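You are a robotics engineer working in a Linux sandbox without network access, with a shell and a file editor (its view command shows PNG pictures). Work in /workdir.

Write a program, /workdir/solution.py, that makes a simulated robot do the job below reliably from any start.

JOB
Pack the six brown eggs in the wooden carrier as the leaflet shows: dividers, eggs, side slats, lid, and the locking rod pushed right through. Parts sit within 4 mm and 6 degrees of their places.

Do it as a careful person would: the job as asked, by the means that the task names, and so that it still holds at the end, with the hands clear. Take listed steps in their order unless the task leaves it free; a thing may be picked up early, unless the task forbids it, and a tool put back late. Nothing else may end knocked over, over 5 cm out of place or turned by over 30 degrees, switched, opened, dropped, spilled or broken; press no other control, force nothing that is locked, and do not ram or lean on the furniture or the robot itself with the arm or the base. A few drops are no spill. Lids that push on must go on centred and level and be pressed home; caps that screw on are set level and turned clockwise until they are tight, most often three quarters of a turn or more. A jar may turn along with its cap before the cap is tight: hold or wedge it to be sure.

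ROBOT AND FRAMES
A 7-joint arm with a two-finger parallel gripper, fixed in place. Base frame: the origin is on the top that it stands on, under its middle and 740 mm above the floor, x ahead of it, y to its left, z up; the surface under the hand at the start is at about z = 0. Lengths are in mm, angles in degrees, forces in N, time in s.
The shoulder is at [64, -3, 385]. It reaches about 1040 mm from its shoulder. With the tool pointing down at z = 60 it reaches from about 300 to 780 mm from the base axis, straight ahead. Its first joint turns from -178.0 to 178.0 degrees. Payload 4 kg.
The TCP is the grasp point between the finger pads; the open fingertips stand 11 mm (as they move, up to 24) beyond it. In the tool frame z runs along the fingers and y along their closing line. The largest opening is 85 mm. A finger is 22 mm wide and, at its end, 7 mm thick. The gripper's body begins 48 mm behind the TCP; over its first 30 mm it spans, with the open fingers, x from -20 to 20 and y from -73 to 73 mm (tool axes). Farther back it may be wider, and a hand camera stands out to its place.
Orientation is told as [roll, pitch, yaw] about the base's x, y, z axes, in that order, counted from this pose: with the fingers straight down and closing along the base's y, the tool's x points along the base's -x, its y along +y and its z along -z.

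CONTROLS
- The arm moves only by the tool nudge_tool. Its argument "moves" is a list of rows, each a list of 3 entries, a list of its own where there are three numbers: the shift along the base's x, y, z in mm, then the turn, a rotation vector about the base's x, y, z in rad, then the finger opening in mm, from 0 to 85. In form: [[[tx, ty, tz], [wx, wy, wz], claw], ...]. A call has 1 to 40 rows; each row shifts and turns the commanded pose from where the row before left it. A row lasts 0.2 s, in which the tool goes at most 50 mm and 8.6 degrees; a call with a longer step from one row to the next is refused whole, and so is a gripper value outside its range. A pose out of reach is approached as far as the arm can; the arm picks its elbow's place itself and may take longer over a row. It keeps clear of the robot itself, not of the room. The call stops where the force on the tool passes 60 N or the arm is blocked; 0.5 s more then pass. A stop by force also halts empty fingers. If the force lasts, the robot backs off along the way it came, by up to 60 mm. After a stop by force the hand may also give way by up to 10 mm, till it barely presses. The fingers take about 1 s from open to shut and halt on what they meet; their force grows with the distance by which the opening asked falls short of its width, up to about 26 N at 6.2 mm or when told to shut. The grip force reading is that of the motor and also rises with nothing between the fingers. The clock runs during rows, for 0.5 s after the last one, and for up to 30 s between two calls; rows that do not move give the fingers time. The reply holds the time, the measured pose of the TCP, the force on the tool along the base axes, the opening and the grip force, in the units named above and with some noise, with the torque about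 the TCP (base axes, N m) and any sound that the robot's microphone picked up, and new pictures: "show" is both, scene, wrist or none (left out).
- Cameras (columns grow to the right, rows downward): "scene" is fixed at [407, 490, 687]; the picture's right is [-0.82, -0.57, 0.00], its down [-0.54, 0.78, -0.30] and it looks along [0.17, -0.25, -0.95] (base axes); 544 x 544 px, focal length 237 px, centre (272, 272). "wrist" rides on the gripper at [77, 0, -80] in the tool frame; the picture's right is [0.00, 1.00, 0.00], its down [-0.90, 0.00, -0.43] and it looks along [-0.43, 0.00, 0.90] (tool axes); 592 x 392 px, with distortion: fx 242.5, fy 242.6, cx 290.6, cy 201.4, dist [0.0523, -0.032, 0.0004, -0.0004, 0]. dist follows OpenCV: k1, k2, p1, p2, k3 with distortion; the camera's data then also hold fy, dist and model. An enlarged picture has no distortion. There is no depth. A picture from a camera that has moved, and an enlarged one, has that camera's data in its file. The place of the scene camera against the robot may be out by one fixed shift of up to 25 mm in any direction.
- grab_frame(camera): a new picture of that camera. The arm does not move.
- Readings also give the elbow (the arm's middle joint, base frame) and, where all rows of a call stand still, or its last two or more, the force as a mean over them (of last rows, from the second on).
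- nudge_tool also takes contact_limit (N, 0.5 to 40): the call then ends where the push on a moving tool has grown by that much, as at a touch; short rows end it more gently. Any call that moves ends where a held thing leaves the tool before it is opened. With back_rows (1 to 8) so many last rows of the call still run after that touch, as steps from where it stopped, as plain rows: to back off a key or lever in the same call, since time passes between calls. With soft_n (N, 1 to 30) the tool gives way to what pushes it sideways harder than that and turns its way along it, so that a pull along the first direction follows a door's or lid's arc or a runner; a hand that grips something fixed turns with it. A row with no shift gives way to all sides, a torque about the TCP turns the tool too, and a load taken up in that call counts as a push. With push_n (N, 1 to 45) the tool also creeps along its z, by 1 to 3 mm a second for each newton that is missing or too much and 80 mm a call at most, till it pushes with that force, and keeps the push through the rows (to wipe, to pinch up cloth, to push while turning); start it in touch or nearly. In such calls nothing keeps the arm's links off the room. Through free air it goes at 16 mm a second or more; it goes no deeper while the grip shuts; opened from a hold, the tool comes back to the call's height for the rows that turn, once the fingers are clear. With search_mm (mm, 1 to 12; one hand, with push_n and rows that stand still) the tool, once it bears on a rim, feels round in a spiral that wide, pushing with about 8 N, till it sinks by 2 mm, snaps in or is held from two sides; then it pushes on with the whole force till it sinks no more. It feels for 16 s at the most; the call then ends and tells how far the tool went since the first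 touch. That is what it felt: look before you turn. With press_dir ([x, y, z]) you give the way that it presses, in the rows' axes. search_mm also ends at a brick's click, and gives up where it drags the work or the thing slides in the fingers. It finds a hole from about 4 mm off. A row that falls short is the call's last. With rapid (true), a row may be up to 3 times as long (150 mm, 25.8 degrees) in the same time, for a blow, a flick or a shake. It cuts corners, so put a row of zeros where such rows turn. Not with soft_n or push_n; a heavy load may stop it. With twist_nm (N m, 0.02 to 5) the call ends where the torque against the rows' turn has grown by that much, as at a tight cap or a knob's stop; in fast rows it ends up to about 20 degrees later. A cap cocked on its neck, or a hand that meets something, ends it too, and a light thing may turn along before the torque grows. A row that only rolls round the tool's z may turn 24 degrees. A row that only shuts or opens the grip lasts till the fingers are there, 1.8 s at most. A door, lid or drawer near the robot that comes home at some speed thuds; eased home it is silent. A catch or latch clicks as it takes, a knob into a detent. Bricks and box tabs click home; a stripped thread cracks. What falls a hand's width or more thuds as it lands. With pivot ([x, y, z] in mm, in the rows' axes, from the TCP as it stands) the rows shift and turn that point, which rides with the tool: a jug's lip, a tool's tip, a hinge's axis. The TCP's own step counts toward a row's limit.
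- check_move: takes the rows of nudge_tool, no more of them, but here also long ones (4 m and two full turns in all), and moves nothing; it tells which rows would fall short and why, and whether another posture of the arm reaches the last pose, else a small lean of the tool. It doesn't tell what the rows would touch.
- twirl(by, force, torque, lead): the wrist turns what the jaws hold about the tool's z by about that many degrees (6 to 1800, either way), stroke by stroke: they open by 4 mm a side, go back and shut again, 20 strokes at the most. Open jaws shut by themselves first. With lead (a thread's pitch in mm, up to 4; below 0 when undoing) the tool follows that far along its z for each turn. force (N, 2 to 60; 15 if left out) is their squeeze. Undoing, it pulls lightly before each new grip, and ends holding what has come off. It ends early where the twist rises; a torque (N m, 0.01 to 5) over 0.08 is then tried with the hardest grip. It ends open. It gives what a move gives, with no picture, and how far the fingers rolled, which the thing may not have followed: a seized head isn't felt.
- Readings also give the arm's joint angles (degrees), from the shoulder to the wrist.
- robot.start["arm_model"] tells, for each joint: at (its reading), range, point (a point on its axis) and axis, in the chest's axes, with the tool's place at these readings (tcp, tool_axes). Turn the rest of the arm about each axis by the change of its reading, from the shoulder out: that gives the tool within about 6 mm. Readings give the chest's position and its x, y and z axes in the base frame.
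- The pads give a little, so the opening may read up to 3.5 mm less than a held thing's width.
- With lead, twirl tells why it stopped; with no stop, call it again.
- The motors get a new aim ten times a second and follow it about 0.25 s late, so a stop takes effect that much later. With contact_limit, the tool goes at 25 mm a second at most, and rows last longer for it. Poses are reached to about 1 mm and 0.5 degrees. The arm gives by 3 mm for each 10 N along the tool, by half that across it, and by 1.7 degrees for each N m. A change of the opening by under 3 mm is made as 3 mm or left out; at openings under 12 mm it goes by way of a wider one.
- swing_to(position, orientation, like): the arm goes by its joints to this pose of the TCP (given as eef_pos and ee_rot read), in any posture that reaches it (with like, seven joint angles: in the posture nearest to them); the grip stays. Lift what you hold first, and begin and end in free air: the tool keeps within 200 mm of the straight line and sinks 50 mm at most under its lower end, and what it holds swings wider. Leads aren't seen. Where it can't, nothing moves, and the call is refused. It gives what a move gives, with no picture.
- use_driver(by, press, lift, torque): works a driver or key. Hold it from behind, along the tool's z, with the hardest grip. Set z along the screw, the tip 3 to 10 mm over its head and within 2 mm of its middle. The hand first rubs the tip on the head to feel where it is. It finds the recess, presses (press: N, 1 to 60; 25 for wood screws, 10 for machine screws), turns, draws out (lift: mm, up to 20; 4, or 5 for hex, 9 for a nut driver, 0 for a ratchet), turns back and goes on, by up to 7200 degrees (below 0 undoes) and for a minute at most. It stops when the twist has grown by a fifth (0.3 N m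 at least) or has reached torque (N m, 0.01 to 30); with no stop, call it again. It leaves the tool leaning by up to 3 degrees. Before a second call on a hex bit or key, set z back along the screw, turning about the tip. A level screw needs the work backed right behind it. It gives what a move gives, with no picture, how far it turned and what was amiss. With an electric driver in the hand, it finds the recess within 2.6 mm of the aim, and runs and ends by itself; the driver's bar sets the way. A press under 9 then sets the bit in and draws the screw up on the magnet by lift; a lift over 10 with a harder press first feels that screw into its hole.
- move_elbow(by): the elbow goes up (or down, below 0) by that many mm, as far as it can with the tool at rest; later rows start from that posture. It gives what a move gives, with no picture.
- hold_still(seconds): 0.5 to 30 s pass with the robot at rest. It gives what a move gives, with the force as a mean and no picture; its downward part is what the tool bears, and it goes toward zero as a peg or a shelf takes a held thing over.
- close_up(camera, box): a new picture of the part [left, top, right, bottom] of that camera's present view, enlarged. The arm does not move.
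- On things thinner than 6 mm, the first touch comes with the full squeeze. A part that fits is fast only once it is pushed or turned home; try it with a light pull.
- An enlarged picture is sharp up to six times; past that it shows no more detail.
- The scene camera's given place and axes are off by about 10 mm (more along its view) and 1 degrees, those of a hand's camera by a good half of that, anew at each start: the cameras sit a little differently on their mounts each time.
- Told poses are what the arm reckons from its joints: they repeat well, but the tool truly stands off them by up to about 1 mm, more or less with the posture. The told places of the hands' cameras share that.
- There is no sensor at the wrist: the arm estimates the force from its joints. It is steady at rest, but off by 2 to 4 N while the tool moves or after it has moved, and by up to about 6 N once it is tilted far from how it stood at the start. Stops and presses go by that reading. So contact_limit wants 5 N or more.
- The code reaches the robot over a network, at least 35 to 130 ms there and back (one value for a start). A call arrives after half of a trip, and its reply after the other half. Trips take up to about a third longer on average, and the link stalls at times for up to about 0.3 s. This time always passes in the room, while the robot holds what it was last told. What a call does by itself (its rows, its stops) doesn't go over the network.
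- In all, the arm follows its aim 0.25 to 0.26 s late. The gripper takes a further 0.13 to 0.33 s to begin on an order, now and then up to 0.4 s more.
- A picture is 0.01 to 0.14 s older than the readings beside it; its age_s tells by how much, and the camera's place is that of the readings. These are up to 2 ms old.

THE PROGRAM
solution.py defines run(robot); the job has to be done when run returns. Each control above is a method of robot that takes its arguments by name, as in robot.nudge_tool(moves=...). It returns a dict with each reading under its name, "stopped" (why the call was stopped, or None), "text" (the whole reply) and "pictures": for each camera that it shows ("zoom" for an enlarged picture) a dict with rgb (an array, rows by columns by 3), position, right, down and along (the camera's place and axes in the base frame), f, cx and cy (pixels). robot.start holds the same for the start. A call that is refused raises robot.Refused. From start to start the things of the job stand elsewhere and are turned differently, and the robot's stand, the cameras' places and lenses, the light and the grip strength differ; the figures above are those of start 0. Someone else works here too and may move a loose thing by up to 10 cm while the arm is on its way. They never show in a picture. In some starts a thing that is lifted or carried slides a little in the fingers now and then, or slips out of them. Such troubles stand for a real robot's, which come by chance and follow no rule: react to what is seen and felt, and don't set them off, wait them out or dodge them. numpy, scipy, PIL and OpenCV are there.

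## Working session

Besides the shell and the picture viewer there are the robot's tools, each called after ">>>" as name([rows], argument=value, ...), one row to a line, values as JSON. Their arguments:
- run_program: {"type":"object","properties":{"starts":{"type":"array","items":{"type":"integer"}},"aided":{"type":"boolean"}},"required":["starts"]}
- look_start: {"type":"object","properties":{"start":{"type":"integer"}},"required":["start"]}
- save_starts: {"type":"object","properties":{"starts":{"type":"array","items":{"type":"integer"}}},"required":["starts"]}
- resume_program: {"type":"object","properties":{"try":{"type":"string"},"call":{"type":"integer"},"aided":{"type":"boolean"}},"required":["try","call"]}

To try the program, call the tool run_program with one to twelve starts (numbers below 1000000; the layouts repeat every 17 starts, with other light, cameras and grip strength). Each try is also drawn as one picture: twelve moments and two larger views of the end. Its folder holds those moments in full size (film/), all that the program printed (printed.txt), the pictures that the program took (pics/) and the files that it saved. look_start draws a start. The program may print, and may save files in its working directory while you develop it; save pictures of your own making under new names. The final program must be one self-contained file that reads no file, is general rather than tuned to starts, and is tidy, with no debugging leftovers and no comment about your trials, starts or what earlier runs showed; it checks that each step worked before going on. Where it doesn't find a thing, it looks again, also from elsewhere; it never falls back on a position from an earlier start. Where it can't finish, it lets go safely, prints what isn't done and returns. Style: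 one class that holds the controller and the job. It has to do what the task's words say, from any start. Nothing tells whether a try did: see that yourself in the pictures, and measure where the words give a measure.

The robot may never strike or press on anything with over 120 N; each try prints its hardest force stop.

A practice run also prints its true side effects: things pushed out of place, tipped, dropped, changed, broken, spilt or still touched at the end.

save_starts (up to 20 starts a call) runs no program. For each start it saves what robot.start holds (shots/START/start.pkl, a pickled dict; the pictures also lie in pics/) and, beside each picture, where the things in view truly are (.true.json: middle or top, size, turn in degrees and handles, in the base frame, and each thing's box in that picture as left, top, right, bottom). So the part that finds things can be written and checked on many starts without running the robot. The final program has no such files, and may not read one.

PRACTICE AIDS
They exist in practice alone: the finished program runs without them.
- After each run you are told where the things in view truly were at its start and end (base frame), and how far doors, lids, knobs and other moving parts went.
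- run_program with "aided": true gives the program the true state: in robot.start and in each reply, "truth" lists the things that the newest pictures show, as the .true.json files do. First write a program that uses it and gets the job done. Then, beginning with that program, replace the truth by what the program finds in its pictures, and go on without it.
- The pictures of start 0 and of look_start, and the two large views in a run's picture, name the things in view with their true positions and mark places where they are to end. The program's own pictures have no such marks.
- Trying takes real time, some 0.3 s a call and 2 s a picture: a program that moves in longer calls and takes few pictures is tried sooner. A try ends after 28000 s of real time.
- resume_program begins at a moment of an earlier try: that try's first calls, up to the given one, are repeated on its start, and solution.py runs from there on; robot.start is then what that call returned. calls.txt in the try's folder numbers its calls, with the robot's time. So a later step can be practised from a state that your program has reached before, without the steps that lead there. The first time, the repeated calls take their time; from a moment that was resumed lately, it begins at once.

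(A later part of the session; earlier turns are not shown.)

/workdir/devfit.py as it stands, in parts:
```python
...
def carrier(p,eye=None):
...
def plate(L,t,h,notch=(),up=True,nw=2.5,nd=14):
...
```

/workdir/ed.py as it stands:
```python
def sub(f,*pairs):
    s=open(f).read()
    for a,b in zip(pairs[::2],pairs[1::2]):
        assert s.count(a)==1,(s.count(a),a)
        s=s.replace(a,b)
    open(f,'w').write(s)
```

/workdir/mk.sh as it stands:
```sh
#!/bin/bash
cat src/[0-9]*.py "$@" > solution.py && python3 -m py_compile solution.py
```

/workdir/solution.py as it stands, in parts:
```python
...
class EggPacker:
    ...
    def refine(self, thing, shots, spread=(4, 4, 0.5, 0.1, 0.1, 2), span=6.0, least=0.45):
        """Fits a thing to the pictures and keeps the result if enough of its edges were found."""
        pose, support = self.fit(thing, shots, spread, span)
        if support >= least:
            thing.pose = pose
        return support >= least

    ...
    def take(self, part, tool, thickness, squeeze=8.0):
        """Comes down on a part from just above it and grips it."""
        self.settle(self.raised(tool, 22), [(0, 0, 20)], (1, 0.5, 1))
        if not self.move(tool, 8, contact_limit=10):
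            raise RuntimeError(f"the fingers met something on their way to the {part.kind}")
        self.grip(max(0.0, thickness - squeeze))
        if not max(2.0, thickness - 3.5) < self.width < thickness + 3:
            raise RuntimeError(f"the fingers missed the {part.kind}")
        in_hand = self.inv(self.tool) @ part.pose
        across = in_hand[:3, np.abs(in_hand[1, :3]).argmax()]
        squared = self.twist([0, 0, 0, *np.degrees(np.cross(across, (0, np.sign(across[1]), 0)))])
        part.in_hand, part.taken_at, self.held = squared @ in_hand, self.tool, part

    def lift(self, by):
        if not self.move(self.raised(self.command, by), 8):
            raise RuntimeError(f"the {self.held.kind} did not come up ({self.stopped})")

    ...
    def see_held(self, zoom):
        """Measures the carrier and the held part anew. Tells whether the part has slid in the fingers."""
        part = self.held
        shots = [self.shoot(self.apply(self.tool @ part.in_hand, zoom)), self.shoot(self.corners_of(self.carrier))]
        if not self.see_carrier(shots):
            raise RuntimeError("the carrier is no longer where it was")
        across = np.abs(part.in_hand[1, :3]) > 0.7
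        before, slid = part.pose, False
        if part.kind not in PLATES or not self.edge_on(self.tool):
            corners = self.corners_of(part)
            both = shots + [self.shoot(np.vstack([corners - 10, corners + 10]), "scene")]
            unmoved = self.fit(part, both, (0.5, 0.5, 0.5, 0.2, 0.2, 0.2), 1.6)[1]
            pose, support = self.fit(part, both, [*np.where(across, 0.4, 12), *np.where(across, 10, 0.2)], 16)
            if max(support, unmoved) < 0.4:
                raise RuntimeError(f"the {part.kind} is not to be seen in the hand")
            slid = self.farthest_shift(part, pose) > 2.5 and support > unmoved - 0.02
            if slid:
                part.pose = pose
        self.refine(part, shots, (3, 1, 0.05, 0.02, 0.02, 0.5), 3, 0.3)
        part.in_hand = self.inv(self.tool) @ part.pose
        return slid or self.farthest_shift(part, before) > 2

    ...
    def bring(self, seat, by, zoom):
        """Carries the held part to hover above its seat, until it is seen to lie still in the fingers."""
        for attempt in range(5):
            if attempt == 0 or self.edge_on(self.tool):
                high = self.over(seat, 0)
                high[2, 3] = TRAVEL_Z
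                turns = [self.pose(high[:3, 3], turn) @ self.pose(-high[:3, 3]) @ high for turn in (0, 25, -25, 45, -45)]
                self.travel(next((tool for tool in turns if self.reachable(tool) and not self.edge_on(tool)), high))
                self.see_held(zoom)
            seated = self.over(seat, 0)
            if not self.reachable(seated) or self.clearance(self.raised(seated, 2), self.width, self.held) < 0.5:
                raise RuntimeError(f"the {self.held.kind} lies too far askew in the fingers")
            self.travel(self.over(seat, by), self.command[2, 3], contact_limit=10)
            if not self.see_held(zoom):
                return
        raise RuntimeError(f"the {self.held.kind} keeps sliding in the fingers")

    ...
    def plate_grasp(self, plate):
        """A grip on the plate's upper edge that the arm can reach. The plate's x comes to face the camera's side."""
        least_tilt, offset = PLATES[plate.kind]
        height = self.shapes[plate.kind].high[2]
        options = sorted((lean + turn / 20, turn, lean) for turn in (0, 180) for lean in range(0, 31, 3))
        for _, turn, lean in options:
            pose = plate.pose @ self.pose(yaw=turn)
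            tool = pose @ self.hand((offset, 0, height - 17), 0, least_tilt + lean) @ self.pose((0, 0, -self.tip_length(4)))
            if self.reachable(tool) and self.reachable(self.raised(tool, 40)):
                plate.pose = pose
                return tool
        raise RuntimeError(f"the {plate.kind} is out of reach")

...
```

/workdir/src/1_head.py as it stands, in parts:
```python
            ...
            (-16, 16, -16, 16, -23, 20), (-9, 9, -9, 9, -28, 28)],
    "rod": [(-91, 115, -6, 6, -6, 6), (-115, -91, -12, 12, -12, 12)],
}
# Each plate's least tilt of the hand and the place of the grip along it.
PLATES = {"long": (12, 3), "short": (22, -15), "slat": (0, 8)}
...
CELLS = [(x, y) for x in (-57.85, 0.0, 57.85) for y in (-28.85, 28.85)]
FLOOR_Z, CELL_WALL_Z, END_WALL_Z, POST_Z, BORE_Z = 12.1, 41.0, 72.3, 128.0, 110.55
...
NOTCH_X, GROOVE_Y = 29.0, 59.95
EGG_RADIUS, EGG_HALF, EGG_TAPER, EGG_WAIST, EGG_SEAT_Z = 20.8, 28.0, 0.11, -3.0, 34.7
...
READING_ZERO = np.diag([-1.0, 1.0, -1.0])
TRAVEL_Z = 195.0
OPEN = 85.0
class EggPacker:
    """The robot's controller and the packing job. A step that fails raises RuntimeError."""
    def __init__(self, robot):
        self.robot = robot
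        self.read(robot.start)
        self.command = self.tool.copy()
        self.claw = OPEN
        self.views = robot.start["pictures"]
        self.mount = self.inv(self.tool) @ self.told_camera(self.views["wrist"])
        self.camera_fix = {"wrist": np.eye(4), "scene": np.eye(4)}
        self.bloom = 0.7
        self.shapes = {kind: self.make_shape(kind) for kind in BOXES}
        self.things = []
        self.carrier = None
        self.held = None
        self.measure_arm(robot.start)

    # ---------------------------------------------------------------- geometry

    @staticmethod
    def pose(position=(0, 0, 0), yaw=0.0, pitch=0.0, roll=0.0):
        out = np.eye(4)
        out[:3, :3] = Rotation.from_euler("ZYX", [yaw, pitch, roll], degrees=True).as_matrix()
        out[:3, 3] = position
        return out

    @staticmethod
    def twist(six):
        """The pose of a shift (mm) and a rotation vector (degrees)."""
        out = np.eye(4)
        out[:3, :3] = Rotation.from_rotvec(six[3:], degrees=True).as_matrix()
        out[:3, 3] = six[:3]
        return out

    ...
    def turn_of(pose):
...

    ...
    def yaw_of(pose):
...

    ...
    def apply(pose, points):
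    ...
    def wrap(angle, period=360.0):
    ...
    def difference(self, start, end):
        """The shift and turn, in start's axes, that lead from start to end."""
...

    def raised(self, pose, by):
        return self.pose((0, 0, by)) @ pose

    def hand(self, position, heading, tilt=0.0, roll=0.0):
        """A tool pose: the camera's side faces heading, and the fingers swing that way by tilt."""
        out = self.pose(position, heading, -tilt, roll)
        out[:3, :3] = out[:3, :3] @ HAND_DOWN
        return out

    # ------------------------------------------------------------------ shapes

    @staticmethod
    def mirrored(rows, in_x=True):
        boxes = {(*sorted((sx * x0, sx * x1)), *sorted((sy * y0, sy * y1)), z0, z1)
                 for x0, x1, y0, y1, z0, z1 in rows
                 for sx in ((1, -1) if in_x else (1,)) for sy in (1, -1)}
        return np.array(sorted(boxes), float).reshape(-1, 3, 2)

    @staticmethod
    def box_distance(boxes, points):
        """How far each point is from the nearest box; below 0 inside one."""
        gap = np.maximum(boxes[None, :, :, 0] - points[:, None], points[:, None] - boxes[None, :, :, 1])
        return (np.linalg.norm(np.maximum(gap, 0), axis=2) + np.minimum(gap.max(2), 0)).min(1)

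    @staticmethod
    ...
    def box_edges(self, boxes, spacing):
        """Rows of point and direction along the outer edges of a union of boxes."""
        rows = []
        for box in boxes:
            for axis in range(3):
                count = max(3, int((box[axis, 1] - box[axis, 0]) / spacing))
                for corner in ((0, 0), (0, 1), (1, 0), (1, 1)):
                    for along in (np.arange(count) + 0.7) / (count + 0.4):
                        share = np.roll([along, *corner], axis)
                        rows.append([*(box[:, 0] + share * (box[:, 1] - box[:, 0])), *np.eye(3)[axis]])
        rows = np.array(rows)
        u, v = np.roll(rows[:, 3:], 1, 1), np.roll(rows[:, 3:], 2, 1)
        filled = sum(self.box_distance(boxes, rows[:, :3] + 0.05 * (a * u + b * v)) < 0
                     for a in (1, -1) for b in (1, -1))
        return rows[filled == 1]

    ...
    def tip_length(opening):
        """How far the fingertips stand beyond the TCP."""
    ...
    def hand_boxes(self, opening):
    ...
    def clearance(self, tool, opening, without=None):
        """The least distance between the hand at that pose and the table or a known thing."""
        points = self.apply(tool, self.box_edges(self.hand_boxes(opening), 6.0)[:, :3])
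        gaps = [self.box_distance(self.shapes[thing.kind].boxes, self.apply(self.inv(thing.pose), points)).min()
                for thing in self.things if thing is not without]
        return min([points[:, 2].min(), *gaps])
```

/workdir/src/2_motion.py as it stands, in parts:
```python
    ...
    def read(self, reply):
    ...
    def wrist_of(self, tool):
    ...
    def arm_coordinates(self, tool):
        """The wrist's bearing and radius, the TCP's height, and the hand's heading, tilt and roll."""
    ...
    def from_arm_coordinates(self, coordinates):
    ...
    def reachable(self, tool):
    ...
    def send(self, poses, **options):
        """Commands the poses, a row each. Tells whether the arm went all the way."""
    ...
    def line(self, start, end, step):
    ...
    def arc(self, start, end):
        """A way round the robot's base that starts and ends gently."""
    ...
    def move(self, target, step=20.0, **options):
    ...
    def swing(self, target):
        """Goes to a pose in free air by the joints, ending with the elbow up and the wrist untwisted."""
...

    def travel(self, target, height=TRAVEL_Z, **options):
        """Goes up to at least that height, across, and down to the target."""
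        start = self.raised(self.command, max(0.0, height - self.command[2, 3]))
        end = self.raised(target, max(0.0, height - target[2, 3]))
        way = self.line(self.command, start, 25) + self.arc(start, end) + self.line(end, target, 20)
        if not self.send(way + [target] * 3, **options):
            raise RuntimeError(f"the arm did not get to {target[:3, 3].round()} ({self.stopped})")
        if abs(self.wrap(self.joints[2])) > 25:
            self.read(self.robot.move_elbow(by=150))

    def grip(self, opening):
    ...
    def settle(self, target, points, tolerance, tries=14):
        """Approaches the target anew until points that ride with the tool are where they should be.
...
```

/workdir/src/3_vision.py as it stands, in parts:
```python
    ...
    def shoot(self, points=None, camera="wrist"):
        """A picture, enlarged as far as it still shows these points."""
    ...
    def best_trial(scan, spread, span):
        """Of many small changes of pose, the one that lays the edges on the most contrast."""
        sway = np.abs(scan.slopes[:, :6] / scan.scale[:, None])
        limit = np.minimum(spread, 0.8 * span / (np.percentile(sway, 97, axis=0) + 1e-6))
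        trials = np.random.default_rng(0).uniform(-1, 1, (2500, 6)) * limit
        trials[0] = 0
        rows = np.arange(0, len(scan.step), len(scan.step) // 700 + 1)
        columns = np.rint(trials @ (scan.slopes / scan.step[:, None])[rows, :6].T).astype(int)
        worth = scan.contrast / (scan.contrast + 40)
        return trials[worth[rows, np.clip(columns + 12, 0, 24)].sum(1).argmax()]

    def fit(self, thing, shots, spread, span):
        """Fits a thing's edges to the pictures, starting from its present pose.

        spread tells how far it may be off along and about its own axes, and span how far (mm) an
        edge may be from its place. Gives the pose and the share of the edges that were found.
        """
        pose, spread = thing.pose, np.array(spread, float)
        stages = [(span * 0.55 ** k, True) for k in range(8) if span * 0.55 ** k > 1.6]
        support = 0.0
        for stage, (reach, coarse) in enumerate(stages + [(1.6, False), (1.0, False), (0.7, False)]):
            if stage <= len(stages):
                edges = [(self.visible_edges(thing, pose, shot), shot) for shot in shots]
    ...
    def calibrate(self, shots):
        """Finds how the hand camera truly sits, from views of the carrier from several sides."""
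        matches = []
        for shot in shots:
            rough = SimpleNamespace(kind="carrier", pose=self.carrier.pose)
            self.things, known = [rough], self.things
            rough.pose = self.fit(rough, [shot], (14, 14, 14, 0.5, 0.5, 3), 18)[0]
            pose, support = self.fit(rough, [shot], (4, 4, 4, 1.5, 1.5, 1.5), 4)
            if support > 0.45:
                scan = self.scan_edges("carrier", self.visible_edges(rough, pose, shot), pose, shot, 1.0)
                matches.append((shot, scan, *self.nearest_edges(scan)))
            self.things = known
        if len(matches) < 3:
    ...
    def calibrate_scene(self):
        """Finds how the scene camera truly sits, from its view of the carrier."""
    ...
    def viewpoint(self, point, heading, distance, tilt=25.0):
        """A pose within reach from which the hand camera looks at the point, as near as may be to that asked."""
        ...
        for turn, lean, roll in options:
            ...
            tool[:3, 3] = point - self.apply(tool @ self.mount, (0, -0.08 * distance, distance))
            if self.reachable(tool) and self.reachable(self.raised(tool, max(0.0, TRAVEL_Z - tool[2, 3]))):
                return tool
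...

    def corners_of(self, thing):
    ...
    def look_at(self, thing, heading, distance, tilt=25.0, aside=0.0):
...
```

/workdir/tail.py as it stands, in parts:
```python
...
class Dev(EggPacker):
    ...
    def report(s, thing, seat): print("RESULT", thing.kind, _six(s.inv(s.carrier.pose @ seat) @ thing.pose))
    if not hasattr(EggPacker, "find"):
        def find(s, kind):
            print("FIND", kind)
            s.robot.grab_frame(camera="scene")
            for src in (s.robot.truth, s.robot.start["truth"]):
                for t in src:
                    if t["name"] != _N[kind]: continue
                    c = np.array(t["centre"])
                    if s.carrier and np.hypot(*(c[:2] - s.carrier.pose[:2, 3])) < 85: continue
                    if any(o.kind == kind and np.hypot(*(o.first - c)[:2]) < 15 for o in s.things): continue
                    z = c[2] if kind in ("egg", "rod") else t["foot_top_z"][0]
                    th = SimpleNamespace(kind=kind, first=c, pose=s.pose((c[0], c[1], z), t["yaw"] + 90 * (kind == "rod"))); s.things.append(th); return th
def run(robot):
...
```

```bash
cd /workdir && cp src/5_job.py tmp/5_job_v2.py && python3 - <<'E'
from ed import sub
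sub('src/1_head.py',
'''    "rod": [(-91, 115, -6, 6, -6, 6), (-115, -91, -12, 12, -12, 12)],
''','''    "rod": [(-91, 115, -6, 6, -6, 6), (-115, -91, -12, 12, -12, 12)],
    "stand": [(-122, 122, -180, 180, 78, 101)],
''',
'''        self.things = []
''','''        self.things = [self.thing("stand", self.pose((0, 55, 0)))]
''',
'''    # ------------------------------------------------------------------ shapes

''','''    # ------------------------------------------------------------------ shapes

    @staticmethod
    def thing(kind, pose):
        """A thing of the scene. Once it is packed, seat is its pose in the carrier."""
        return SimpleNamespace(kind=kind, pose=pose, seat=None)

''',
'''    @staticmethod
    def inv(pose):''','''    @staticmethod
    def lean_of(pose):
        return float(np.degrees(np.arccos(np.clip(pose[2, 2], -1, 1))))

    @staticmethod
    def inv(pose):''',
'''    def raised(self, pose, by):
        return self.pose((0, 0, by)) @ pose
''','''    def raised(self, pose, by):
        return self.pose((0, 0, by)) @ pose

    def backed(self, tool, by):
        return tool @ self.pose((0, 0, -by))

    def turned(self, pose, turn, about):
        """The pose turned by a rotation vector (degrees) about a point."""
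        return self.twist([*about, *turn]) @ self.pose(-np.asarray(about)) @ pose

    @staticmethod
    def turn_between(first, second):
        """The least turn (degrees) that lays one direction on another."""
        return Rotation.align_vectors([second], [first])[0].as_rotvec(degrees=True)
''',
'self.box_edges(self.hand_boxes(opening), 6.0)','self.box_edges(self.hand_boxes(opening), 4.0)',
'''        for box in boxes:
            for axis in range(3):
                count = max(3, int((box[axis, 1] - box[axis, 0]) / spacing))
                for corner in ((0, 0), (0, 1), (1, 0), (1, 1)):
                    for along in (np.arange(count) + 0.7) / (count + 0.4):
                        share = np.roll([along, *corner], axis)
                        rows.append([*(box[:, 0] + share * (box[:, 1] - box[:, 0])), *np.eye(3)[axis]])
        rows = np.array(rows)
''','''        for low, high in boxes.transpose(0, 2, 1):
            for axis in range(3):
                count = max(3, int((high - low)[axis] / spacing))
                grid = np.meshgrid((np.arange(count) + 0.7) / (count + 0.4), (0, 1), (0, 1), indexing="ij")
                shares = np.roll(np.array(grid).T.reshape(-1, 3), axis, 1)
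                rows.append(np.hstack([low + shares * (high - low), 0 * shares + np.eye(3)[axis]]))
        rows = np.vstack(rows)
''')
sub('src/2_motion.py',
'''    def travel(self, target, height=TRAVEL_Z, **options):
        """Goes up to at least that height, across, and down to the target."""
        start = self.raised(self.command, max(0.0, height - self.command[2, 3]))
        end = self.raised(target, max(0.0, height - target[2, 3]))
        way = self.line(self.command, start, 25) + self.arc(start, end) + self.line(end, target, 20)
        if not self.send(way + [target] * 3, **options):
            raise RuntimeError(f"the arm did not get to {target[:3, 3].round()} ({self.stopped})")
        if abs(self.wrap(self.joints[2])) > 25:
            self.read(self.robot.move_elbow(by=150))
''','''    def overhead(self, tool, height):
        """The pose raised to at least that height, and kept within reach."""
        if tool[2, 3] >= height:
            return tool
        high = self.raised(tool, height - tool[2, 3])
        coordinates = self.arm_coordinates(high)
        limits = np.square(self.wrist_range) - self.wrist_of(high)[2] ** 2
        coordinates[1] = np.clip(coordinates[1], *np.sqrt(np.maximum(limits, 0)))
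        return self.from_arm_coordinates(coordinates)

    def travel(self, target, height=TRAVEL_Z, **options):
        """Goes up to at least that height, across, and down to the target."""
        start, end = self.overhead(self.command, height), self.overhead(target, height)
        if height >= TRAVEL_Z and abs(self.wrap(self.joints[2])) > 25 and self.move(start, **options):
            self.read(self.robot.move_elbow(by=150))
        down = self.line(end, target, 20) + [target] * 3
        arrived = self.send(self.line(self.command, start, 20) + self.arc(start, end) + down, **options)
        if not arrived and not self.stopped and self.move(self.overhead(self.command, SWING_Z)):
            self.swing(self.overhead(target, SWING_Z))
            arrived = self.send(self.line(self.command, end, 20) + down, **options)
        if not arrived:
            raise RuntimeError(f"the arm did not get to {target[:3, 3].round()} ({self.stopped})")
''')
sub('src/1_head.py','TRAVEL_Z = 195.0','TRAVEL_Z, SWING_Z = 195.0, 370.0')
sub('src/3_vision.py',
'''        trials = np.random.default_rng(0).uniform(-1, 1, (2500, 6)) * limit
        trials[0] = 0
        rows = np.arange(0, len(scan.step), len(scan.step) // 700 + 1)
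        columns = np.rint(trials @ (scan.slopes / scan.step[:, None])[rows, :6].T).astype(int)
        worth = scan.contrast / (scan.contrast + 40)
        return trials[worth[rows, np.clip(columns + 12, 0, 24)].sum(1).argmax()]
''','''        rows = np.arange(0, len(scan.step), len(scan.step) // 700 + 1)
        worth = scan.contrast / (scan.contrast + 40)

        def best(trials):
            columns = np.rint(trials * limit @ (scan.slopes / scan.step[:, None])[rows, :6].T).astype(int)
            return trials[(worth[rows, np.clip(columns + 12, 0, 24)].sum(1) - (trials ** 2).sum(1)).argmax()]

        cloud = np.random.default_rng(0).uniform(-1, 1, (2000, 6))
        cloud[0] = 0
        trial = best(cloud)
        for size in (0.5, 0.25):
            trial = best(np.clip(trial + size * cloud[:500], -1, 1))
            for unit in np.eye(6):
                trial = best(np.clip(trial + np.linspace(-2, 2, 81)[:, None] * unit, -1, 1))
        return trial
''',
'rough = SimpleNamespace(kind="carrier", pose=self.carrier.pose)','rough = self.thing("carrier", self.carrier.pose)',
'if self.reachable(tool) and self.reachable(self.raised(tool, max(0.0, TRAVEL_Z - tool[2, 3]))):','if self.reachable(tool) and self.clearance(tool, self.width, self.held) > 15:')
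E
python3 -c "import scipy;print(scipy.__version__)"
cat > src/5_job.py <<'E'
    # ---------------------------------------------------------------- handling

    def refine(self, thing, shots, spread=(4, 4, 0.5, 0.1, 0.1, 2), span=6.0, least=0.45):
        """Fits a thing to the pictures and keeps the result if enough of its edges were found."""
        pose, support = self.fit(thing, shots, spread, span)
        if support >= least:
            thing.pose = pose
        return support >= least

    def set_carrier(self, pose):
        self.carrier.pose = pose
        for thing in self.things:
            if thing.seat is not None:
                thing.pose = pose @ thing.seat

    def see_carrier(self, shots, play=4):
        self.set_carrier(self.pose((*self.carrier.pose[:2, 3], 0), self.yaw_of(self.carrier.pose)))
        seen = self.refine(self.carrier, shots, (play, play, 0.5, 0.05, 0.05, 2), 1.5 * play)
        self.set_carrier(self.carrier.pose)
        return seen

    def study_carrier(self):
        self.carrier = self.find("carrier")
        yaw = self.yaw_of(self.carrier.pose)
        sides = [(-45, 330, 5, 0), (-135, 260, -5, 0), (-90, 240, 15, 120), (-90, 240, 15, -120),
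                 (45, 260, 0, 0), (0, 200, 15, 0)]
        self.calibrate([self.look_at(self.carrier, yaw + turn, *view) for turn, *view in sides])
        self.travel(self.raised(self.command, 120))
        self.calibrate_scene()

    def scene_shot(self, thing):
        corners = self.corners_of(thing)
        return self.shoot(np.vstack([corners - 10, corners + 10]), "scene")

    def approach(self, part, grasp, opening, spread=(4, 4, 0.5, 0.1, 0.1, 2)):
        """Comes near a part in two stages, measuring it at each. grasp is the tool's pose in the part's frame."""
        self.claw = opening
        for above in (130, 50):
            tool = self.backed(part.pose @ grasp, 30)
            self.travel(self.overhead(tool, tool[2, 3] + above - 30), TRAVEL_Z if above > 100 else 0)
            if not self.refine(part, [self.shoot(self.corners_of(part))], spread, above / 16):
                raise RuntimeError(f"the {part.kind} is no longer where it was")

    def take(self, part, tool, thickness):
        """Comes down on a part from just above it and grips it."""
        self.settle(self.backed(tool, 22), [(0, 0, 42)], (1, 0.4, 1))
        if not self.move(self.backed(self.command, -22), 8, contact_limit=10):
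            raise RuntimeError(f"the fingers met something on their way to the {part.kind}")
        if part.kind == "egg":
            self.settle(tool, [(0, 0, 20)], (0.8, 0.3, 0.5))
        self.grip(max(0.0, thickness - 9))
        if not max(2.0, thickness - 4.5) < self.width < thickness + 3:
            raise RuntimeError(f"the fingers missed the {part.kind}")
        part.in_hand, part.origin, part.seat, self.held = self.inv(self.tool) @ part.pose, part.pose, None, part
        self.square_held()

    def square_held(self):
        """The pads centre what they hold, and lay its faces along their own."""
        part = self.held
        if part.kind != "egg":
            across = part.in_hand[:3, np.abs(part.in_hand[1, :3]).argmax()]
            part.in_hand = self.turned(part.in_hand, self.turn_between(across, (0, np.sign(across[1]), 0)), (0, 0, 15))
        part.in_hand[1, 3] -= self.apply(part.in_hand, self.shapes[part.kind].corners.mean(0))[1]

    def lift(self, by):
        if not self.move(self.raised(self.command, by), 8):
            raise RuntimeError(f"the {self.held.kind} did not come up ({self.stopped})")

    def let_go(self, opening):
        self.held.pose = self.tool @ self.held.in_hand
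        self.held = None
        self.grip(opening)
        self.move(self.backed(self.command, 40), 10)

    def farthest_shift(self, part, pose):
        corners = self.shapes[part.kind].corners
        return np.linalg.norm(self.apply(pose, corners) - self.apply(part.pose, corners), axis=1).max()

    def edge_on(self, tool):
        """Whether the scene camera lies in the plane of the finger pads, and so cannot see a plate slide."""
        ray = tool[:3, 3] - self.views["scene"]["position"]
        return self.held.kind in PLATES and abs(ray @ tool[:3, 1]) < 0.22 * np.linalg.norm(ray)

    def see_held(self, zoom):
        """Measures the carrier and the held part anew. Tells whether either has moved."""
        part = self.held
        self.square_held()
        shots = [self.shoot(self.apply(self.tool @ part.in_hand, zoom)), self.shoot(self.corners_of(self.carrier))]
        if not self.see_carrier(shots):
            self.find_carrier()
            return True
        before, slid = part.pose, False
        if not self.edge_on(self.tool):
            both = shots + [self.scene_shot(part)]
            across = np.abs(part.in_hand[1, :3]) > 0.7
            spread = (3, 1, 3, 8, 8, 0.01) if part.kind == "egg" else (*np.where(across, 0.3, 12), *np.where(across, 10, 0.05))
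            unmoved = self.fit(part, both, (0.5, 0.5, 0.5, 0.2, 0.2, 0.2), 1.6)[1]
            pose, support = self.fit(part, both, spread, 1.3 * max(spread[:3]))
            if max(support, unmoved) < 0.4:
                raise RuntimeError(f"the {part.kind} is not to be seen in the hand")
            slid = self.farthest_shift(part, pose) > 2.5 and support > unmoved - 0.02
            if slid or part.kind in ("egg", "rod"):
                part.pose = pose
        if part.kind in PLATES:
            self.refine(part, shots, (3, 0.3, 0.05, 0.02, 0.02, 0.02), 3, 0.3)
        elif part.kind == "lid":
            self.refine(part, shots, (1, 1, 0.5, 0.5, 0.5, 0.3), 3, 0.3)
        part.in_hand = self.inv(self.tool) @ part.pose
        return slid or self.farthest_shift(part, before) > 2.5

    def over(self, seat, by=0.0):
        """The tool pose that holds the part so far above a seat in the carrier."""
        return self.raised(self.carrier.pose @ seat @ self.inv(self.held.in_hand), by)

    def bring(self, seat, by, zoom):
        """Carries the held part to hover above its seat, until it is seen to lie still in the fingers."""
        near = False
        for _ in range(8):
            if near and not self.edge_on(self.tool) or self.tool[2, 3] > TRAVEL_Z - 3 and near:
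                seated = self.over(seat, 3)
                if not self.reachable(seated) or self.clearance(seated, self.width, self.held) < 0.5:
                    raise RuntimeError(f"the {self.held.kind} lies too far askew in the fingers")
                self.travel(self.over(seat, by), 0, contact_limit=10)
                if not self.see_held(zoom):
                    return
            else:
                high = self.overhead(self.over(seat), TRAVEL_Z)
                turns = [self.turned(high, (0, 0, turn), high[:3, 3]) for turn in (0, 25, -25, 45, -45)]
                self.travel(next((tool for tool in turns if self.reachable(tool) and not self.edge_on(tool)), high))
                self.see_held(zoom)
                self.travel(self.overhead(self.over(seat), TRAVEL_Z))
            near = np.linalg.norm((self.over(seat) - self.tool)[:2, 3]) < 40
        raise RuntimeError(f"the {self.held.kind} keeps sliding in the fingers")

    def check_seated(self, part, seat, heading=None):
        """Looks at a part that has been let go, and records it as packed if it lies in its place."""
        heading = self.yaw_of(self.tool) if heading is None else heading
        shots = [self.look_at(self.carrier, heading, 250), self.scene_shot(self.carrier)]
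        self.see_carrier(shots)
        part.pose = self.carrier.pose @ seat
        seen = self.refine(part, shots, (3, 3, 3, 1, 1, 1), 4)
        self.report(part, seat)
        if not seen or self.farthest_shift(part, self.carrier.pose @ seat) > 4:
            raise RuntimeError(f"the {part.kind} is not in its place")
        part.seat = seat

    # ------------------------------------------------------------------ plates

    def plate_grasp(self, plate, seat):
        """A grip on the plate's upper edge that the arm can reach. The plate's x comes to face the camera's side."""
        least_tilt, offset = PLATES[plate.kind]
        height = self.shapes[plate.kind].high[2]
        options = sorted((lean + turn / 20, turn, lean) for turn in (0, 180) for lean in range(0, 31, 3))
        for _, turn, lean in options:
            pose = plate.pose @ self.pose(yaw=turn)
            grasp = self.backed(self.hand((offset, 0, height - 17), 0, least_tilt + lean), self.tip_length(4))
            if all(map(self.reachable, (pose @ grasp, self.raised(pose @ grasp, 40)))):
                plate.pose = pose
                return grasp
        raise RuntimeError(f"the {plate.kind} is out of reach")

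    def place_plate(self, plate, seat):
        half, _, height = self.shapes[plate.kind].high
        grasp = self.plate_grasp(plate, seat)
        self.approach(plate, grasp, 24)
        self.take(plate, plate.pose @ grasp, 4.5)
        self.lift(40)
        zoom = [(25, 0, height), (half + 8, 0, height), (half + 8, 0, -10)]
        mouth = (END_WALL_Z if plate.kind == "slat" else CELL_WALL_Z) - seat[2, 3]
        for attempt in range(4):
            self.bring(seat, mouth + 8, zoom)
            if plate.kind != "slat":
                ends = self.apply(plate.in_hand, [(-half, 0, 0), (half, 0, 0)])
                self.settle(self.over(seat, mouth + 2), ends, (0.4, 0.3, 1))
            if plate.kind != "slat" or self.enter_slat(seat, 1 + attempt / 3) and not self.see_held(zoom):
                self.move(self.raised(self.command, self.over(seat, -2)[2, 3] - self.command[2, 3]), 4, contact_limit=9)
                if self.tool[2, 3] < self.over(seat, 5)[2, 3]:
                    self.let_go(14)
                    return self.check_seated(plate, seat)
            self.lift(self.over(seat, mouth + 18)[2, 3] - self.command[2, 3])
        raise RuntimeError(f"the {plate.kind} does not go into its slots")

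    def enter_slat(self, seat, sweep):
        """Eases the slat's square ends into their grooves: first the end that the camera sees, then the other."""
        def entering(depth, along, across, turn):
            end = self.pose((90 + along, across, END_WALL_Z - CELL_WALL_Z - depth), turn, 2)
            return self.over(seat @ end @ self.pose((-90, 0, 0)))

        start = entering(-2, -1.5, 0, 0)
        self.settle(start, self.apply(self.held.in_hand, [(-90, 0, 0), (90, 0, 0)]), (0.6, 0.4, 1))
        way = [entering(k / 7 - 1, -1.5, sweep * np.sin(k * np.pi / 4), 0) for k in range(37)]
        way += [entering(4.5 + k / 8, 0.5 + 0.7 * sweep * np.sin(k * np.pi / 11), 0, 0.8 * sweep * np.sin(k * np.pi / 5))
                for k in range(51)]
        return self.send(way + self.line(way[-1], entering(13, 0, 0, 0), 1), contact_limit=14)

    # -------------------------------------------------------------------- eggs

    def egg_grasp(self, egg, heading, tilt, roll=0.0):
        """The tool pose for a grip above the egg's waist, so that the fingertips stay over the walls of its cell."""
        height = 7.6 + 7 * np.sin(np.radians(abs(tilt))) + 18 * np.sin(np.radians(abs(roll)))
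        tool = self.hand(self.apply(egg.pose, (0, 0, height)), heading, tilt, roll)
        return tool @ self.pose((tilt / 6, 0, -self.tip_length(41)))

    def upright_egg(self, egg, heading):
        """Sets the egg's x, which is free, to face that heading."""
        level = self.pose(egg.pose[:3, 3], heading)
        egg.pose = self.turned(level, self.turn_between((0, 0, 1), egg.pose[:3, 2]), level[:3, 3])

    def place_egg(self, egg, seat):
        bearing = np.degrees(np.arctan2(*(egg.pose[:3, 3] - self.shoulder)[1::-1]))
        self.upright_egg(egg, bearing)
        tilt = next(t for t in range(0, 45, 2) if self.reachable(self.raised(self.egg_grasp(egg, bearing, t), 30)))
        self.approach(egg, self.inv(egg.pose) @ self.egg_grasp(egg, bearing, tilt), 56, (4, 4, 0.3, 0.01, 0.01, 0.01))
        self.take(egg, self.egg_grasp(egg, bearing, tilt), 37.5)
        self.lift(30)
        self.bring(seat, 40, self.shapes["egg"].corners)
        for attempt in range(5):
            self.seat_egg(seat)
            self.refine(egg, [self.shoot(self.corners_of(egg)), self.scene_shot(egg)], (3, 3, 2, 12, 12, 0.01), 5)
            self.report(egg, seat)
            if self.lean_of(egg.pose) < 3 + attempt / 2:
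                break
            self.regrip_egg(egg)
        egg.seat = seat

    def regrip_egg(self, egg):
        """Takes a leaning egg up from its cup again, with the hand leaning half as far."""
        heading = self.yaw_of(self.carrier.pose)
        self.upright_egg(egg, heading)
        roll, pitch, _ = np.clip(self.turn_of(self.pose(yaw=-heading) @ egg.pose) / 2, -7, 7)
        grasps = [self.egg_grasp(egg, heading, -pitch * share, roll * share) for share in (1, 0.5, 0)]
        self.claw = 49
        self.take(egg, next((tool for tool in grasps if self.clearance(tool, 49, egg) > 0.5), grasps[-1]), 37.5)
        self.lift(8)

    def seat_egg(self, seat):
        """Sets the held egg down in its cup, as upright as the room for the hand allows."""
        egg = self.held
        for by in (8, 2.5):
            upright = self.over(seat, -0.3)
            centre = self.apply(upright, egg.in_hand[:3, 3])
            back = self.turn_of(self.hand((0, 0, 0), self.yaw_of(self.carrier.pose)) @ self.inv(upright))
            axes = self.carrier.pose[:3, :3]
            shares = sorted(((a, b) for a in np.arange(0, 1.1, 0.2) for b in np.arange(0, 1.1, 0.2)),
                            key=lambda share: np.linalg.norm(back @ axes[:, :2] * share))
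            options = (self.turned(upright, axes @ (back @ axes * (*share, 1)), centre) for share in shares)
            tool = next((each for each in options if self.clearance(each, 45, egg) > -0.3), None)
            if tool is None:
                raise RuntimeError("the egg lies too deep in the fingers")
            if not self.move(self.raised(tool, by), 5, contact_limit=9):
                raise RuntimeError("the egg met something on its way into the cell")
            if by > 5:
                self.see_held(self.shapes["egg"].corners)
        self.settle(self.raised(tool, 2.5), [egg.in_hand[:3, 3]], (0.3, 0.3, 0.5))
        self.move(self.raised(self.command, -2.5 - PRESS))
        print("drop", self.difference(self.carrier.pose @ seat, self.tool @ egg.in_hand), self.arm_coordinates(self.tool)[4:], self.width)
        self.shoot(self.corners_of(self.carrier))
        self.let_go(45)

    # ------------------------------------------------------------- lid and rod

    def place_lid(self, lid, seat):
        grips = [(-90, 0, 16)] + [(0, tilt, 69.4) for tilt in range(0, 31, 5)]
        for (heading, tilt, thickness), turn in ((grip, turn) for grip in grips for turn in (0, 180)):
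            grasp = self.backed(self.hand((0, 0, 10 + tilt / 5), heading, tilt), self.tip_length(thickness))
            if self.reachable(self.raised(lid.pose @ self.pose(yaw=turn) @ grasp, 30)):
                lid.pose = lid.pose @ self.pose(yaw=turn)
                break
        else:
            raise RuntimeError("the lid is out of reach")
        opening = min(OPEN, thickness + 20)
        self.approach(lid, grasp, opening)
        self.take(lid, lid.pose @ grasp, thickness)
        self.lift(30)
        mouth = POST_Z - END_WALL_Z
        for _ in range(4):
            self.bring(seat, mouth + 8, self.shapes["lid"].corners)
            self.settle(self.over(seat, mouth + 2), self.apply(lid.in_hand, [(-85, 0, 0), (85, 0, 0)]), (0.4, 0.4, 1))
            way = [self.pose(self.carrier.pose[:3, :3] @ (np.sin(k * np.pi / 4), 0, -k / 4)) @ self.command for k in range(25)]
            self.send(way + self.line(way[-1], self.raised(way[0], -mouth - 3.5), 4), contact_limit=9)
            if self.tool[2, 3] < self.over(seat, 4)[2, 3]:
                self.let_go(opening)
                return self.check_seated(lid, seat)
            self.lift(self.over(seat, mouth + 12)[2, 3] - self.command[2, 3])
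        raise RuntimeError("the lid does not go down over the posts")

    def rod_seat(self, tip, pitch=0.0, yaw=0.0):
        """The rod's pose in the carrier with its tip at that x, slanted about the first bore."""
        return self.pose((-90, 0, BORE_Z), yaw, pitch) @ self.pose((tip - 25, 0, 0))

    def rolled(self, pose, grasp, opening, rod, room):
        """The rod's pose, rolled no farther than it takes for the hand to have reach and room; else None."""
        level = self.pose(pose[:3, 3], self.yaw_of(pose), -np.degrees(np.arcsin(pose[2, 0])))
        for roll in sorted(range(-40, 41, 4), key=lambda angle: abs(angle - 1) * (1 + (angle < 0))):
            tool = level @ self.pose(roll=roll) @ grasp
            if all(self.reachable(each) and self.clearance(each, opening, rod) > room for each in (tool, self.backed(tool, 35))):
                return level @ self.pose(roll=roll)
        return None

    def rod_grasp(self, rod, grips, thickness):
        """The first of these grips (place along the rod, tilt) for which there is reach and room."""
        for along, tilt in grips:
            grasp = self.backed(self.hand((along, 0, 0), 0, tilt), self.tip_length(thickness) - 10)
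            pose = self.rolled(rod.pose, grasp, thickness + 16, rod, 8)
            if pose is not None:
                rod.pose = pose
                return grasp
        raise RuntimeError("the rod is out of reach")

    def place_rod(self, rod, seat):
        if rod.pose[2, 3] < END_WALL_Z:
            self.start_rod(rod)
        self.finish_rod(rod, seat)

    def start_rod(self, rod):
        """Takes the rod by its middle, slides it into the first post and leaves it hanging there."""
        grasp = self.rod_grasp(rod, [(along, tilt) for tilt in (0, -10) for along in (-10, 5, 20, 35)], 12)
        self.approach(rod, grasp, 28, (4, 3, 3, 0.01, 1, 1))
        self.take(rod, rod.pose @ grasp, 12)
        self.lift(28)
        self.move(self.pose((45, 0, 0)) @ self.command, 10, contact_limit=10)
        before = self.rolled(self.carrier.pose @ self.rod_seat(-105), grasp, 28, rod, 3)
        if before is None:
            raise RuntimeError("there is no room for the rod before the carrier")
        roll = self.inv(self.carrier.pose @ self.rod_seat(-105)) @ before
        zoom = [(20, 0, 0), (140, 0, 20), (140, 0, -20)]
        self.bring(self.rod_seat(-105) @ roll, 0, zoom)
        self.settle(self.over(self.rod_seat(-99) @ roll), self.apply(rod.in_hand, [(115, 0, 0), (0, 0, 0)]), (2, 0.5, 0.5))
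        tip = 4 + rod.in_hand[0, 3]
        trim = self.command @ self.inv(self.over(self.rod_seat(-99) @ roll))
        if not self.move(trim @ self.over(self.rod_seat(-83) @ roll), 2, contact_limit=9) or self.see_held(zoom):
            raise RuntimeError("the rod does not go into the first post")
        if not self.move(self.over(self.rod_seat(tip) @ roll), 5, contact_limit=10):
            raise RuntimeError("the rod sticks in the first post")
        self.move(self.over(self.rod_seat(tip, -5) @ roll))
        self.let_go(28)

    def finish_rod(self, rod, seat):
        """Takes the hanging rod by its knob and pushes it through the second post."""
        yaw = self.yaw_of(self.carrier.pose)
        shots = [self.look_at(rod, yaw - 90, 230, 20), self.shoot(self.corners_of(self.carrier)), self.scene_shot(rod)]
        if not self.see_carrier(shots, 8) or not self.refine(rod, shots, (8, 4, 4, 0.01, 5, 5), 12):
            raise RuntimeError("the rod is not to be seen in the first post")
        self.report(rod, seat)
        grasp = self.rod_grasp(rod, [(-104.5 + tilt / 3, tilt) for tilt in (0, -8, -16)], 24)
        self.claw = 40
        self.travel(self.backed(rod.pose @ grasp, 40))
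        self.take(rod, rod.pose @ grasp, 24)
        roll = self.pose(roll=self.arm_coordinates(self.tool)[5])
        tip = self.apply(self.inv(self.carrier.pose) @ rod.pose, (115, 0, 0))[0]
        for place, step in ((tip, 2), (78, 5), (96, 2), (111, 3)):
            self.move(self.over(self.rod_seat(place) @ roll), step, contact_limit=9)
            if place in (78, 96):
                self.see_held([(-80, 0, 0), (20, 0, 0)])
        self.let_go(40)
        self.check_seated(rod, seat, yaw - 90)

    # ----------------------------------------------------------------- the job

    def run(self):
        self.move(self.overhead(self.command, SWING_Z))
        self.swing(self.hand((480, 50, 380), 0, 15))
        self.collect()
        self.study_carrier()
        steps = [("long", self.place_plate, self.pose((0, 0, FLOOR_Z)))]
        steps += [("short", self.place_plate, self.pose((x, 0, FLOOR_Z), -90)) for x in (-NOTCH_X, NOTCH_X)]
        steps += [("egg", self.place_egg, self.pose((*cell, EGG_SEAT_Z))) for cell in CELLS]
        steps += [("slat", self.place_plate, self.pose((0, y, CELL_WALL_Z))) for y in (GROOVE_Y, -GROOVE_Y)]
        steps += [("lid", self.place_lid, self.pose((0, 0, END_WALL_Z))), ("rod", self.place_rod, self.rod_seat(111))]
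        for kind, place, seat in steps:
            if kind in KINDS:
                self.attempt(kind, place, seat)

    def attempt(self, kind, place, seat):
        for _ in range(2):
            part = self.find(kind)
            try:
                return place(part, seat)
            except RuntimeError as trouble:
                print("RETRY", trouble)
                self.shoot(None, "scene")
                if "not in its place" in str(trouble):
                    return
                if self.held and self.width > self.claw + 1.5:
                    if kind == "rod":
                        return
                    self.travel(self.raised(part.origin @ self.inv(part.in_hand), 30))
                    self.move(part.origin @ self.inv(part.in_hand), 5, contact_limit=10)
                self.held, self.things = None, [thing for thing in self.things if thing is not part]
                self.grip(min(OPEN, self.width + 12))
                self.move(self.raised(self.command, 50))


def run(robot):
    EggPacker(robot).run()
E
cat > var.py <<'E'
KINDS = ("long", "short", "egg", "slat", "lid", "rod")
PRESS = 0.0
E
python3 - <<'E'
from ed import sub
sub('tail.py','''    if not hasattr(EggPacker, "find"):
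''','''    if not hasattr(EggPacker, "find"):
        def collect(s):
            for b, r in ((15, 460), (-20, 460), (-55, 440), (-50, 230), (5, 240), (32, 660), (8, 690), (-16, 680)):
                p = s.apply(s.pose((60, 0, 20), b), (r, 0, 0)); s.travel(s.viewpoint(p, b, 470, 10), 310)
                s.shoot(s.apply(s.pose(p, b), [(170, 0, 0), (-170, 0, 0)]))
        def find_carrier(s):
            print("REFIND carrier"); s.robot.grab_frame(camera="scene")
            t = next(t for t in s.robot.truth if t["name"] == "egg carrier"); s.set_carrier(s.pose((*t["centre"][:2], 0), t["yaw"]))
            s.see_carrier([s.look_at(s.carrier, t["yaw"], 330)])
''','''                for t in src:
''','''                for t in sorted(src, key=lambda t: np.hypot(t["centre"][0] - 60, t["centre"][1])):
''','SimpleNamespace(kind=kind, first=c,','SimpleNamespace(kind=kind, seat=None, first=c,')
E
./mk.sh tail.py var.py
```

```text
1.16.1
```

>>> run_program(starts=[2,4,5,7], aided=true)

```text
start 2: the program ran to its end; ended at 923 s after 643 calls; force stops 0; side effects: none; picture: runs/010_start2/film.png
truly, at the start (base frame, mm): egg carrier middle [503.0, 100.0, 64.0], turned 40.0 degrees; long divider middle [360.0, -98.0, 24.0], turned 71.0 degrees; short divider middle [435.0, -125.0, 24.0], turned 71.0 degrees; side slat middle [322.0, -85.0, 26.0], turned 71.0 degrees; short divider middle [398.0, -112.0, 24.0], turned 71.0 degrees; side slat middle [284.0, -72.0, 26.0], turned 71.0 degrees; brown egg middle [679.0, 211.0, 37.0], turned 42.0 degrees; brown egg middle [735.0, 261.0, 37.0], turned 42.0 degrees; brown egg middle [791.0, 311.0, 37.0], turned 42.0 degrees; brown egg middle [729.0, 155.0, 37.0], turned 42.0 degrees; brown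 egg middle [785.0, 205.0, 37.0], turned 42.0 degrees; brown egg middle [841.0, 255.0, 37.0], turned 42.0 degrees; carrier lid middle [603.0, 317.0, 15.0], turned 44.0 degrees; locking rod middle [208.0, 0.0, 28.0], turned -42.0 degrees; carrier leaflet middle [307.0, 294.0, 133.0], turned 45.0 degrees; egg board middle [760.0, 233.0, 7.0], turned 42.0 degrees
truly, at the end (base frame, mm): egg carrier middle [505.0, 101.0, 64.0], turned 40.0 degrees; side slat middle [545.0, 55.0, 56.0], turned 40.0 degrees; carrier lid middle [505.0, 101.0, 87.0], turned 40.0 degrees; locking rod middle [500.0, 97.0, 109.0], turned 130.0 degrees; carrier leaflet middle [307.0, 294.0, 133.0], turned 45.0 degrees; slotted board middle [360.0, -98.0, 9.0], turned 71.0 degrees; rod rest middle [207.0, 0.0, 15.0], turned 48.0 degrees; egg board middle [760.0, 233.0, 7.0], turned 42.0 degrees

start 4: the program ran to its end; ended at 1200 s after 779 calls; force stops 0; side effects: none; picture: runs/010_start4/film.png
truly, at the start (base frame, mm): egg carrier middle [483.0, 117.0, 64.0], turned 29.0 degrees; long divider middle [341.0, -148.0, 24.0], turned 71.0 degrees; short divider middle [417.0, -174.0, 24.0], turned 71.0 degrees; side slat middle [303.0, -136.0, 26.0], turned 71.0 degrees; short divider middle [379.0, -161.0, 24.0], turned 71.0 degrees; side slat middle [265.0, -123.0, 26.0], turned 71.0 degrees; brown egg middle [680.0, 197.0, 37.0], turned 46.0 degrees; brown egg middle [732.0, 251.0, 37.0], turned 46.0 degrees; brown egg middle [785.0, 305.0, 37.0], turned 46.0 degrees; brown egg middle [733.0, 145.0, 37.0], turned 46.0 degrees; brown egg middle [786.0, 199.0, 37.0], turned 46.0 degrees; brown egg middle [838.0, 252.0, 37.0], turned 46.0 degrees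; carrier lid middle [634.0, 424.0, 15.0], turned 24.0 degrees; locking rod middle [200.0, -55.0, 28.0], turned -48.0 degrees; carrier leaflet middle [279.0, 254.0, 133.0], turned 51.0 degrees
truly, at the end (base frame, mm): egg carrier middle [463.0, 102.0, 64.0], turned 30.0 degrees; carrier lid middle [463.0, 101.0, 87.0], turned 30.0 degrees; locking rod middle [382.0, 56.0, 109.0], turned 137.0 degrees; carrier leaflet middle [279.0, 254.0, 133.0], turned 51.0 degrees; egg board middle [758.0, 225.0, 7.0], turned 46.0 degrees; slotted board middle [341.0, -149.0, 9.0], turned 71.0 degrees; rod rest middle [199.0, -55.0, 15.0], turned 42.0 degrees

start 5: the program ran to its end; ended at 1215 s after 996 calls; force stops 4, the hardest at 75 N; side effects: carrier slat2 is still touched; carrier egg6 is still touched; carrier slat1 is still touched; picture: runs/010_start5/film.png
truly, at the start (base frame, mm): egg carrier middle [447.0, 58.0, 64.0], turned 17.0 degrees; long divider middle [297.0, -185.0, 24.0], turned 47.0 degrees; short divider middle [355.0, -240.0, 24.0], turned 47.0 degrees; side slat middle [267.0, -158.0, 26.0], turned 47.0 degrees; short divider middle [326.0, -213.0, 24.0], turned 47.0 degrees; side slat middle [238.0, -131.0, 26.0], turned 47.0 degrees; brown egg middle [637.0, 171.0, 37.0], turned 35.0 degrees; brown egg middle [698.0, 214.0, 37.0], turned 35.0 degrees; brown egg middle [759.0, 258.0, 37.0], turned 35.0 degrees; brown egg middle [680.0, 110.0, 37.0], turned 35.0 degrees; brown egg middle [741.0, 153.0, 37.0], turned 35.0 degrees; brown egg middle [802.0, 196.0, 37.0], turned 35.0 degrees; carrier lid middle [613.0, 348.0, 15.0], turned 42.0 degrees; locking rod middle [186.0, -48.0, 28.0], turned -45.0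 degrees; carrier leaflet middle [275.0, 283.0, 133.0], turned 46.0 degrees; rod rest middle [185.0, -48.0, 15.0], turned 45.0 degrees
truly, at the end (base frame, mm): egg carrier middle [478.0, -38.0, 64.0], turned 16.0 degrees; long divider middle [478.0, -37.0, 26.0], turned 16.0 degrees; short divider middle [506.0, -29.0, 26.0], turned -73.0 degrees; side slat middle [261.0, -148.0, 26.0], turned 48.0 degrees; short divider middle [450.0, -45.0, 26.0], turned -74.0 degrees; side slat middle [230.0, -118.0, 36.0], turned 48.0 degrees; brown egg middle [427.0, -83.0, 33.0], turned 42.0 degrees; brown egg middle [483.0, -65.0, 34.0], turned 58.0 degrees; brown egg middle [540.0, -48.0, 35.0], turned 33.0 degrees; brown egg middle [469.0, -8.0, 35.0], turned 29.0 degrees; brown egg middle [240.0, -128.0, 68.0], turned 106.0 degrees; carrier lid middle [613.0, 348.0, 15.0], turned 42.0 degrees; locking rod middle [186.0, -48.0, 28.0], turned -45.0 degrees; slotted board middle [291.0, -176.0, 9.0], turned 48.0 degrees; rod rest middle [185.0, -48.0, 15.0], turned 45.0 degrees; carrier leaflet middle [275.0, 283.0, 133.0], turned 46.0 degrees

start 7: the program ran to its end; ended at 902 s after 634 calls; force stops 0; side effects: none; picture: runs/010_start7/film.png
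truly, at the start (base frame, mm): egg carrier middle [493.0, 37.0, 64.0], turned 73.0 degrees; long divider middle [341.0, -185.0, 24.0], turned 50.0 degrees; short divider middle [403.0, -237.0, 24.0], turned 50.0 degrees; side slat middle [310.0, -160.0, 26.0], turned 50.0 degrees; short divider middle [372.0, -211.0, 24.0], turned 50.0 degrees; side slat middle [279.0, -134.0, 26.0], turned 50.0 degrees; brown egg middle [655.0, 153.0, 37.0], turned 50.0 degrees; brown egg middle [703.0, 211.0, 37.0], turned 50.0 degrees; brown egg middle [750.0, 268.0, 37.0], turned 50.0 degrees; brown egg middle [713.0, 105.0, 37.0], turned 50.0 degrees; brown egg middle [761.0, 163.0, 37.0], turned 50.0 degrees; brown egg middle [808.0, 221.0, 37.0], turned 50.0 degrees; carrier lid middle [622.0, 341.0, 15.0], turned 43.0 degrees; locking rod middle [165.0, -91.0, 28.0], turned -44.0 degrees; slotted board middle [341.0, -185.0, 9.0], turned 50.0 degrees
truly, at the end (base frame, mm): egg carrier middle [492.0, 35.0, 64.0], turned 73.0 degrees; side slat middle [435.0, 52.0, 56.0], turned 73.0 degrees; carrier lid middle [493.0, 35.0, 87.0], turned 73.0 degrees; locking rod middle [459.0, -76.0, 106.0], turned -158.0 degrees; slotted board middle [341.0, -186.0, 9.0], turned 50.0 degrees; rod rest middle [164.0, -92.0, 15.0], turned 46.0 degrees; carrier leaflet middle [297.0, 287.0, 133.0], turned 45.0 degrees
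```

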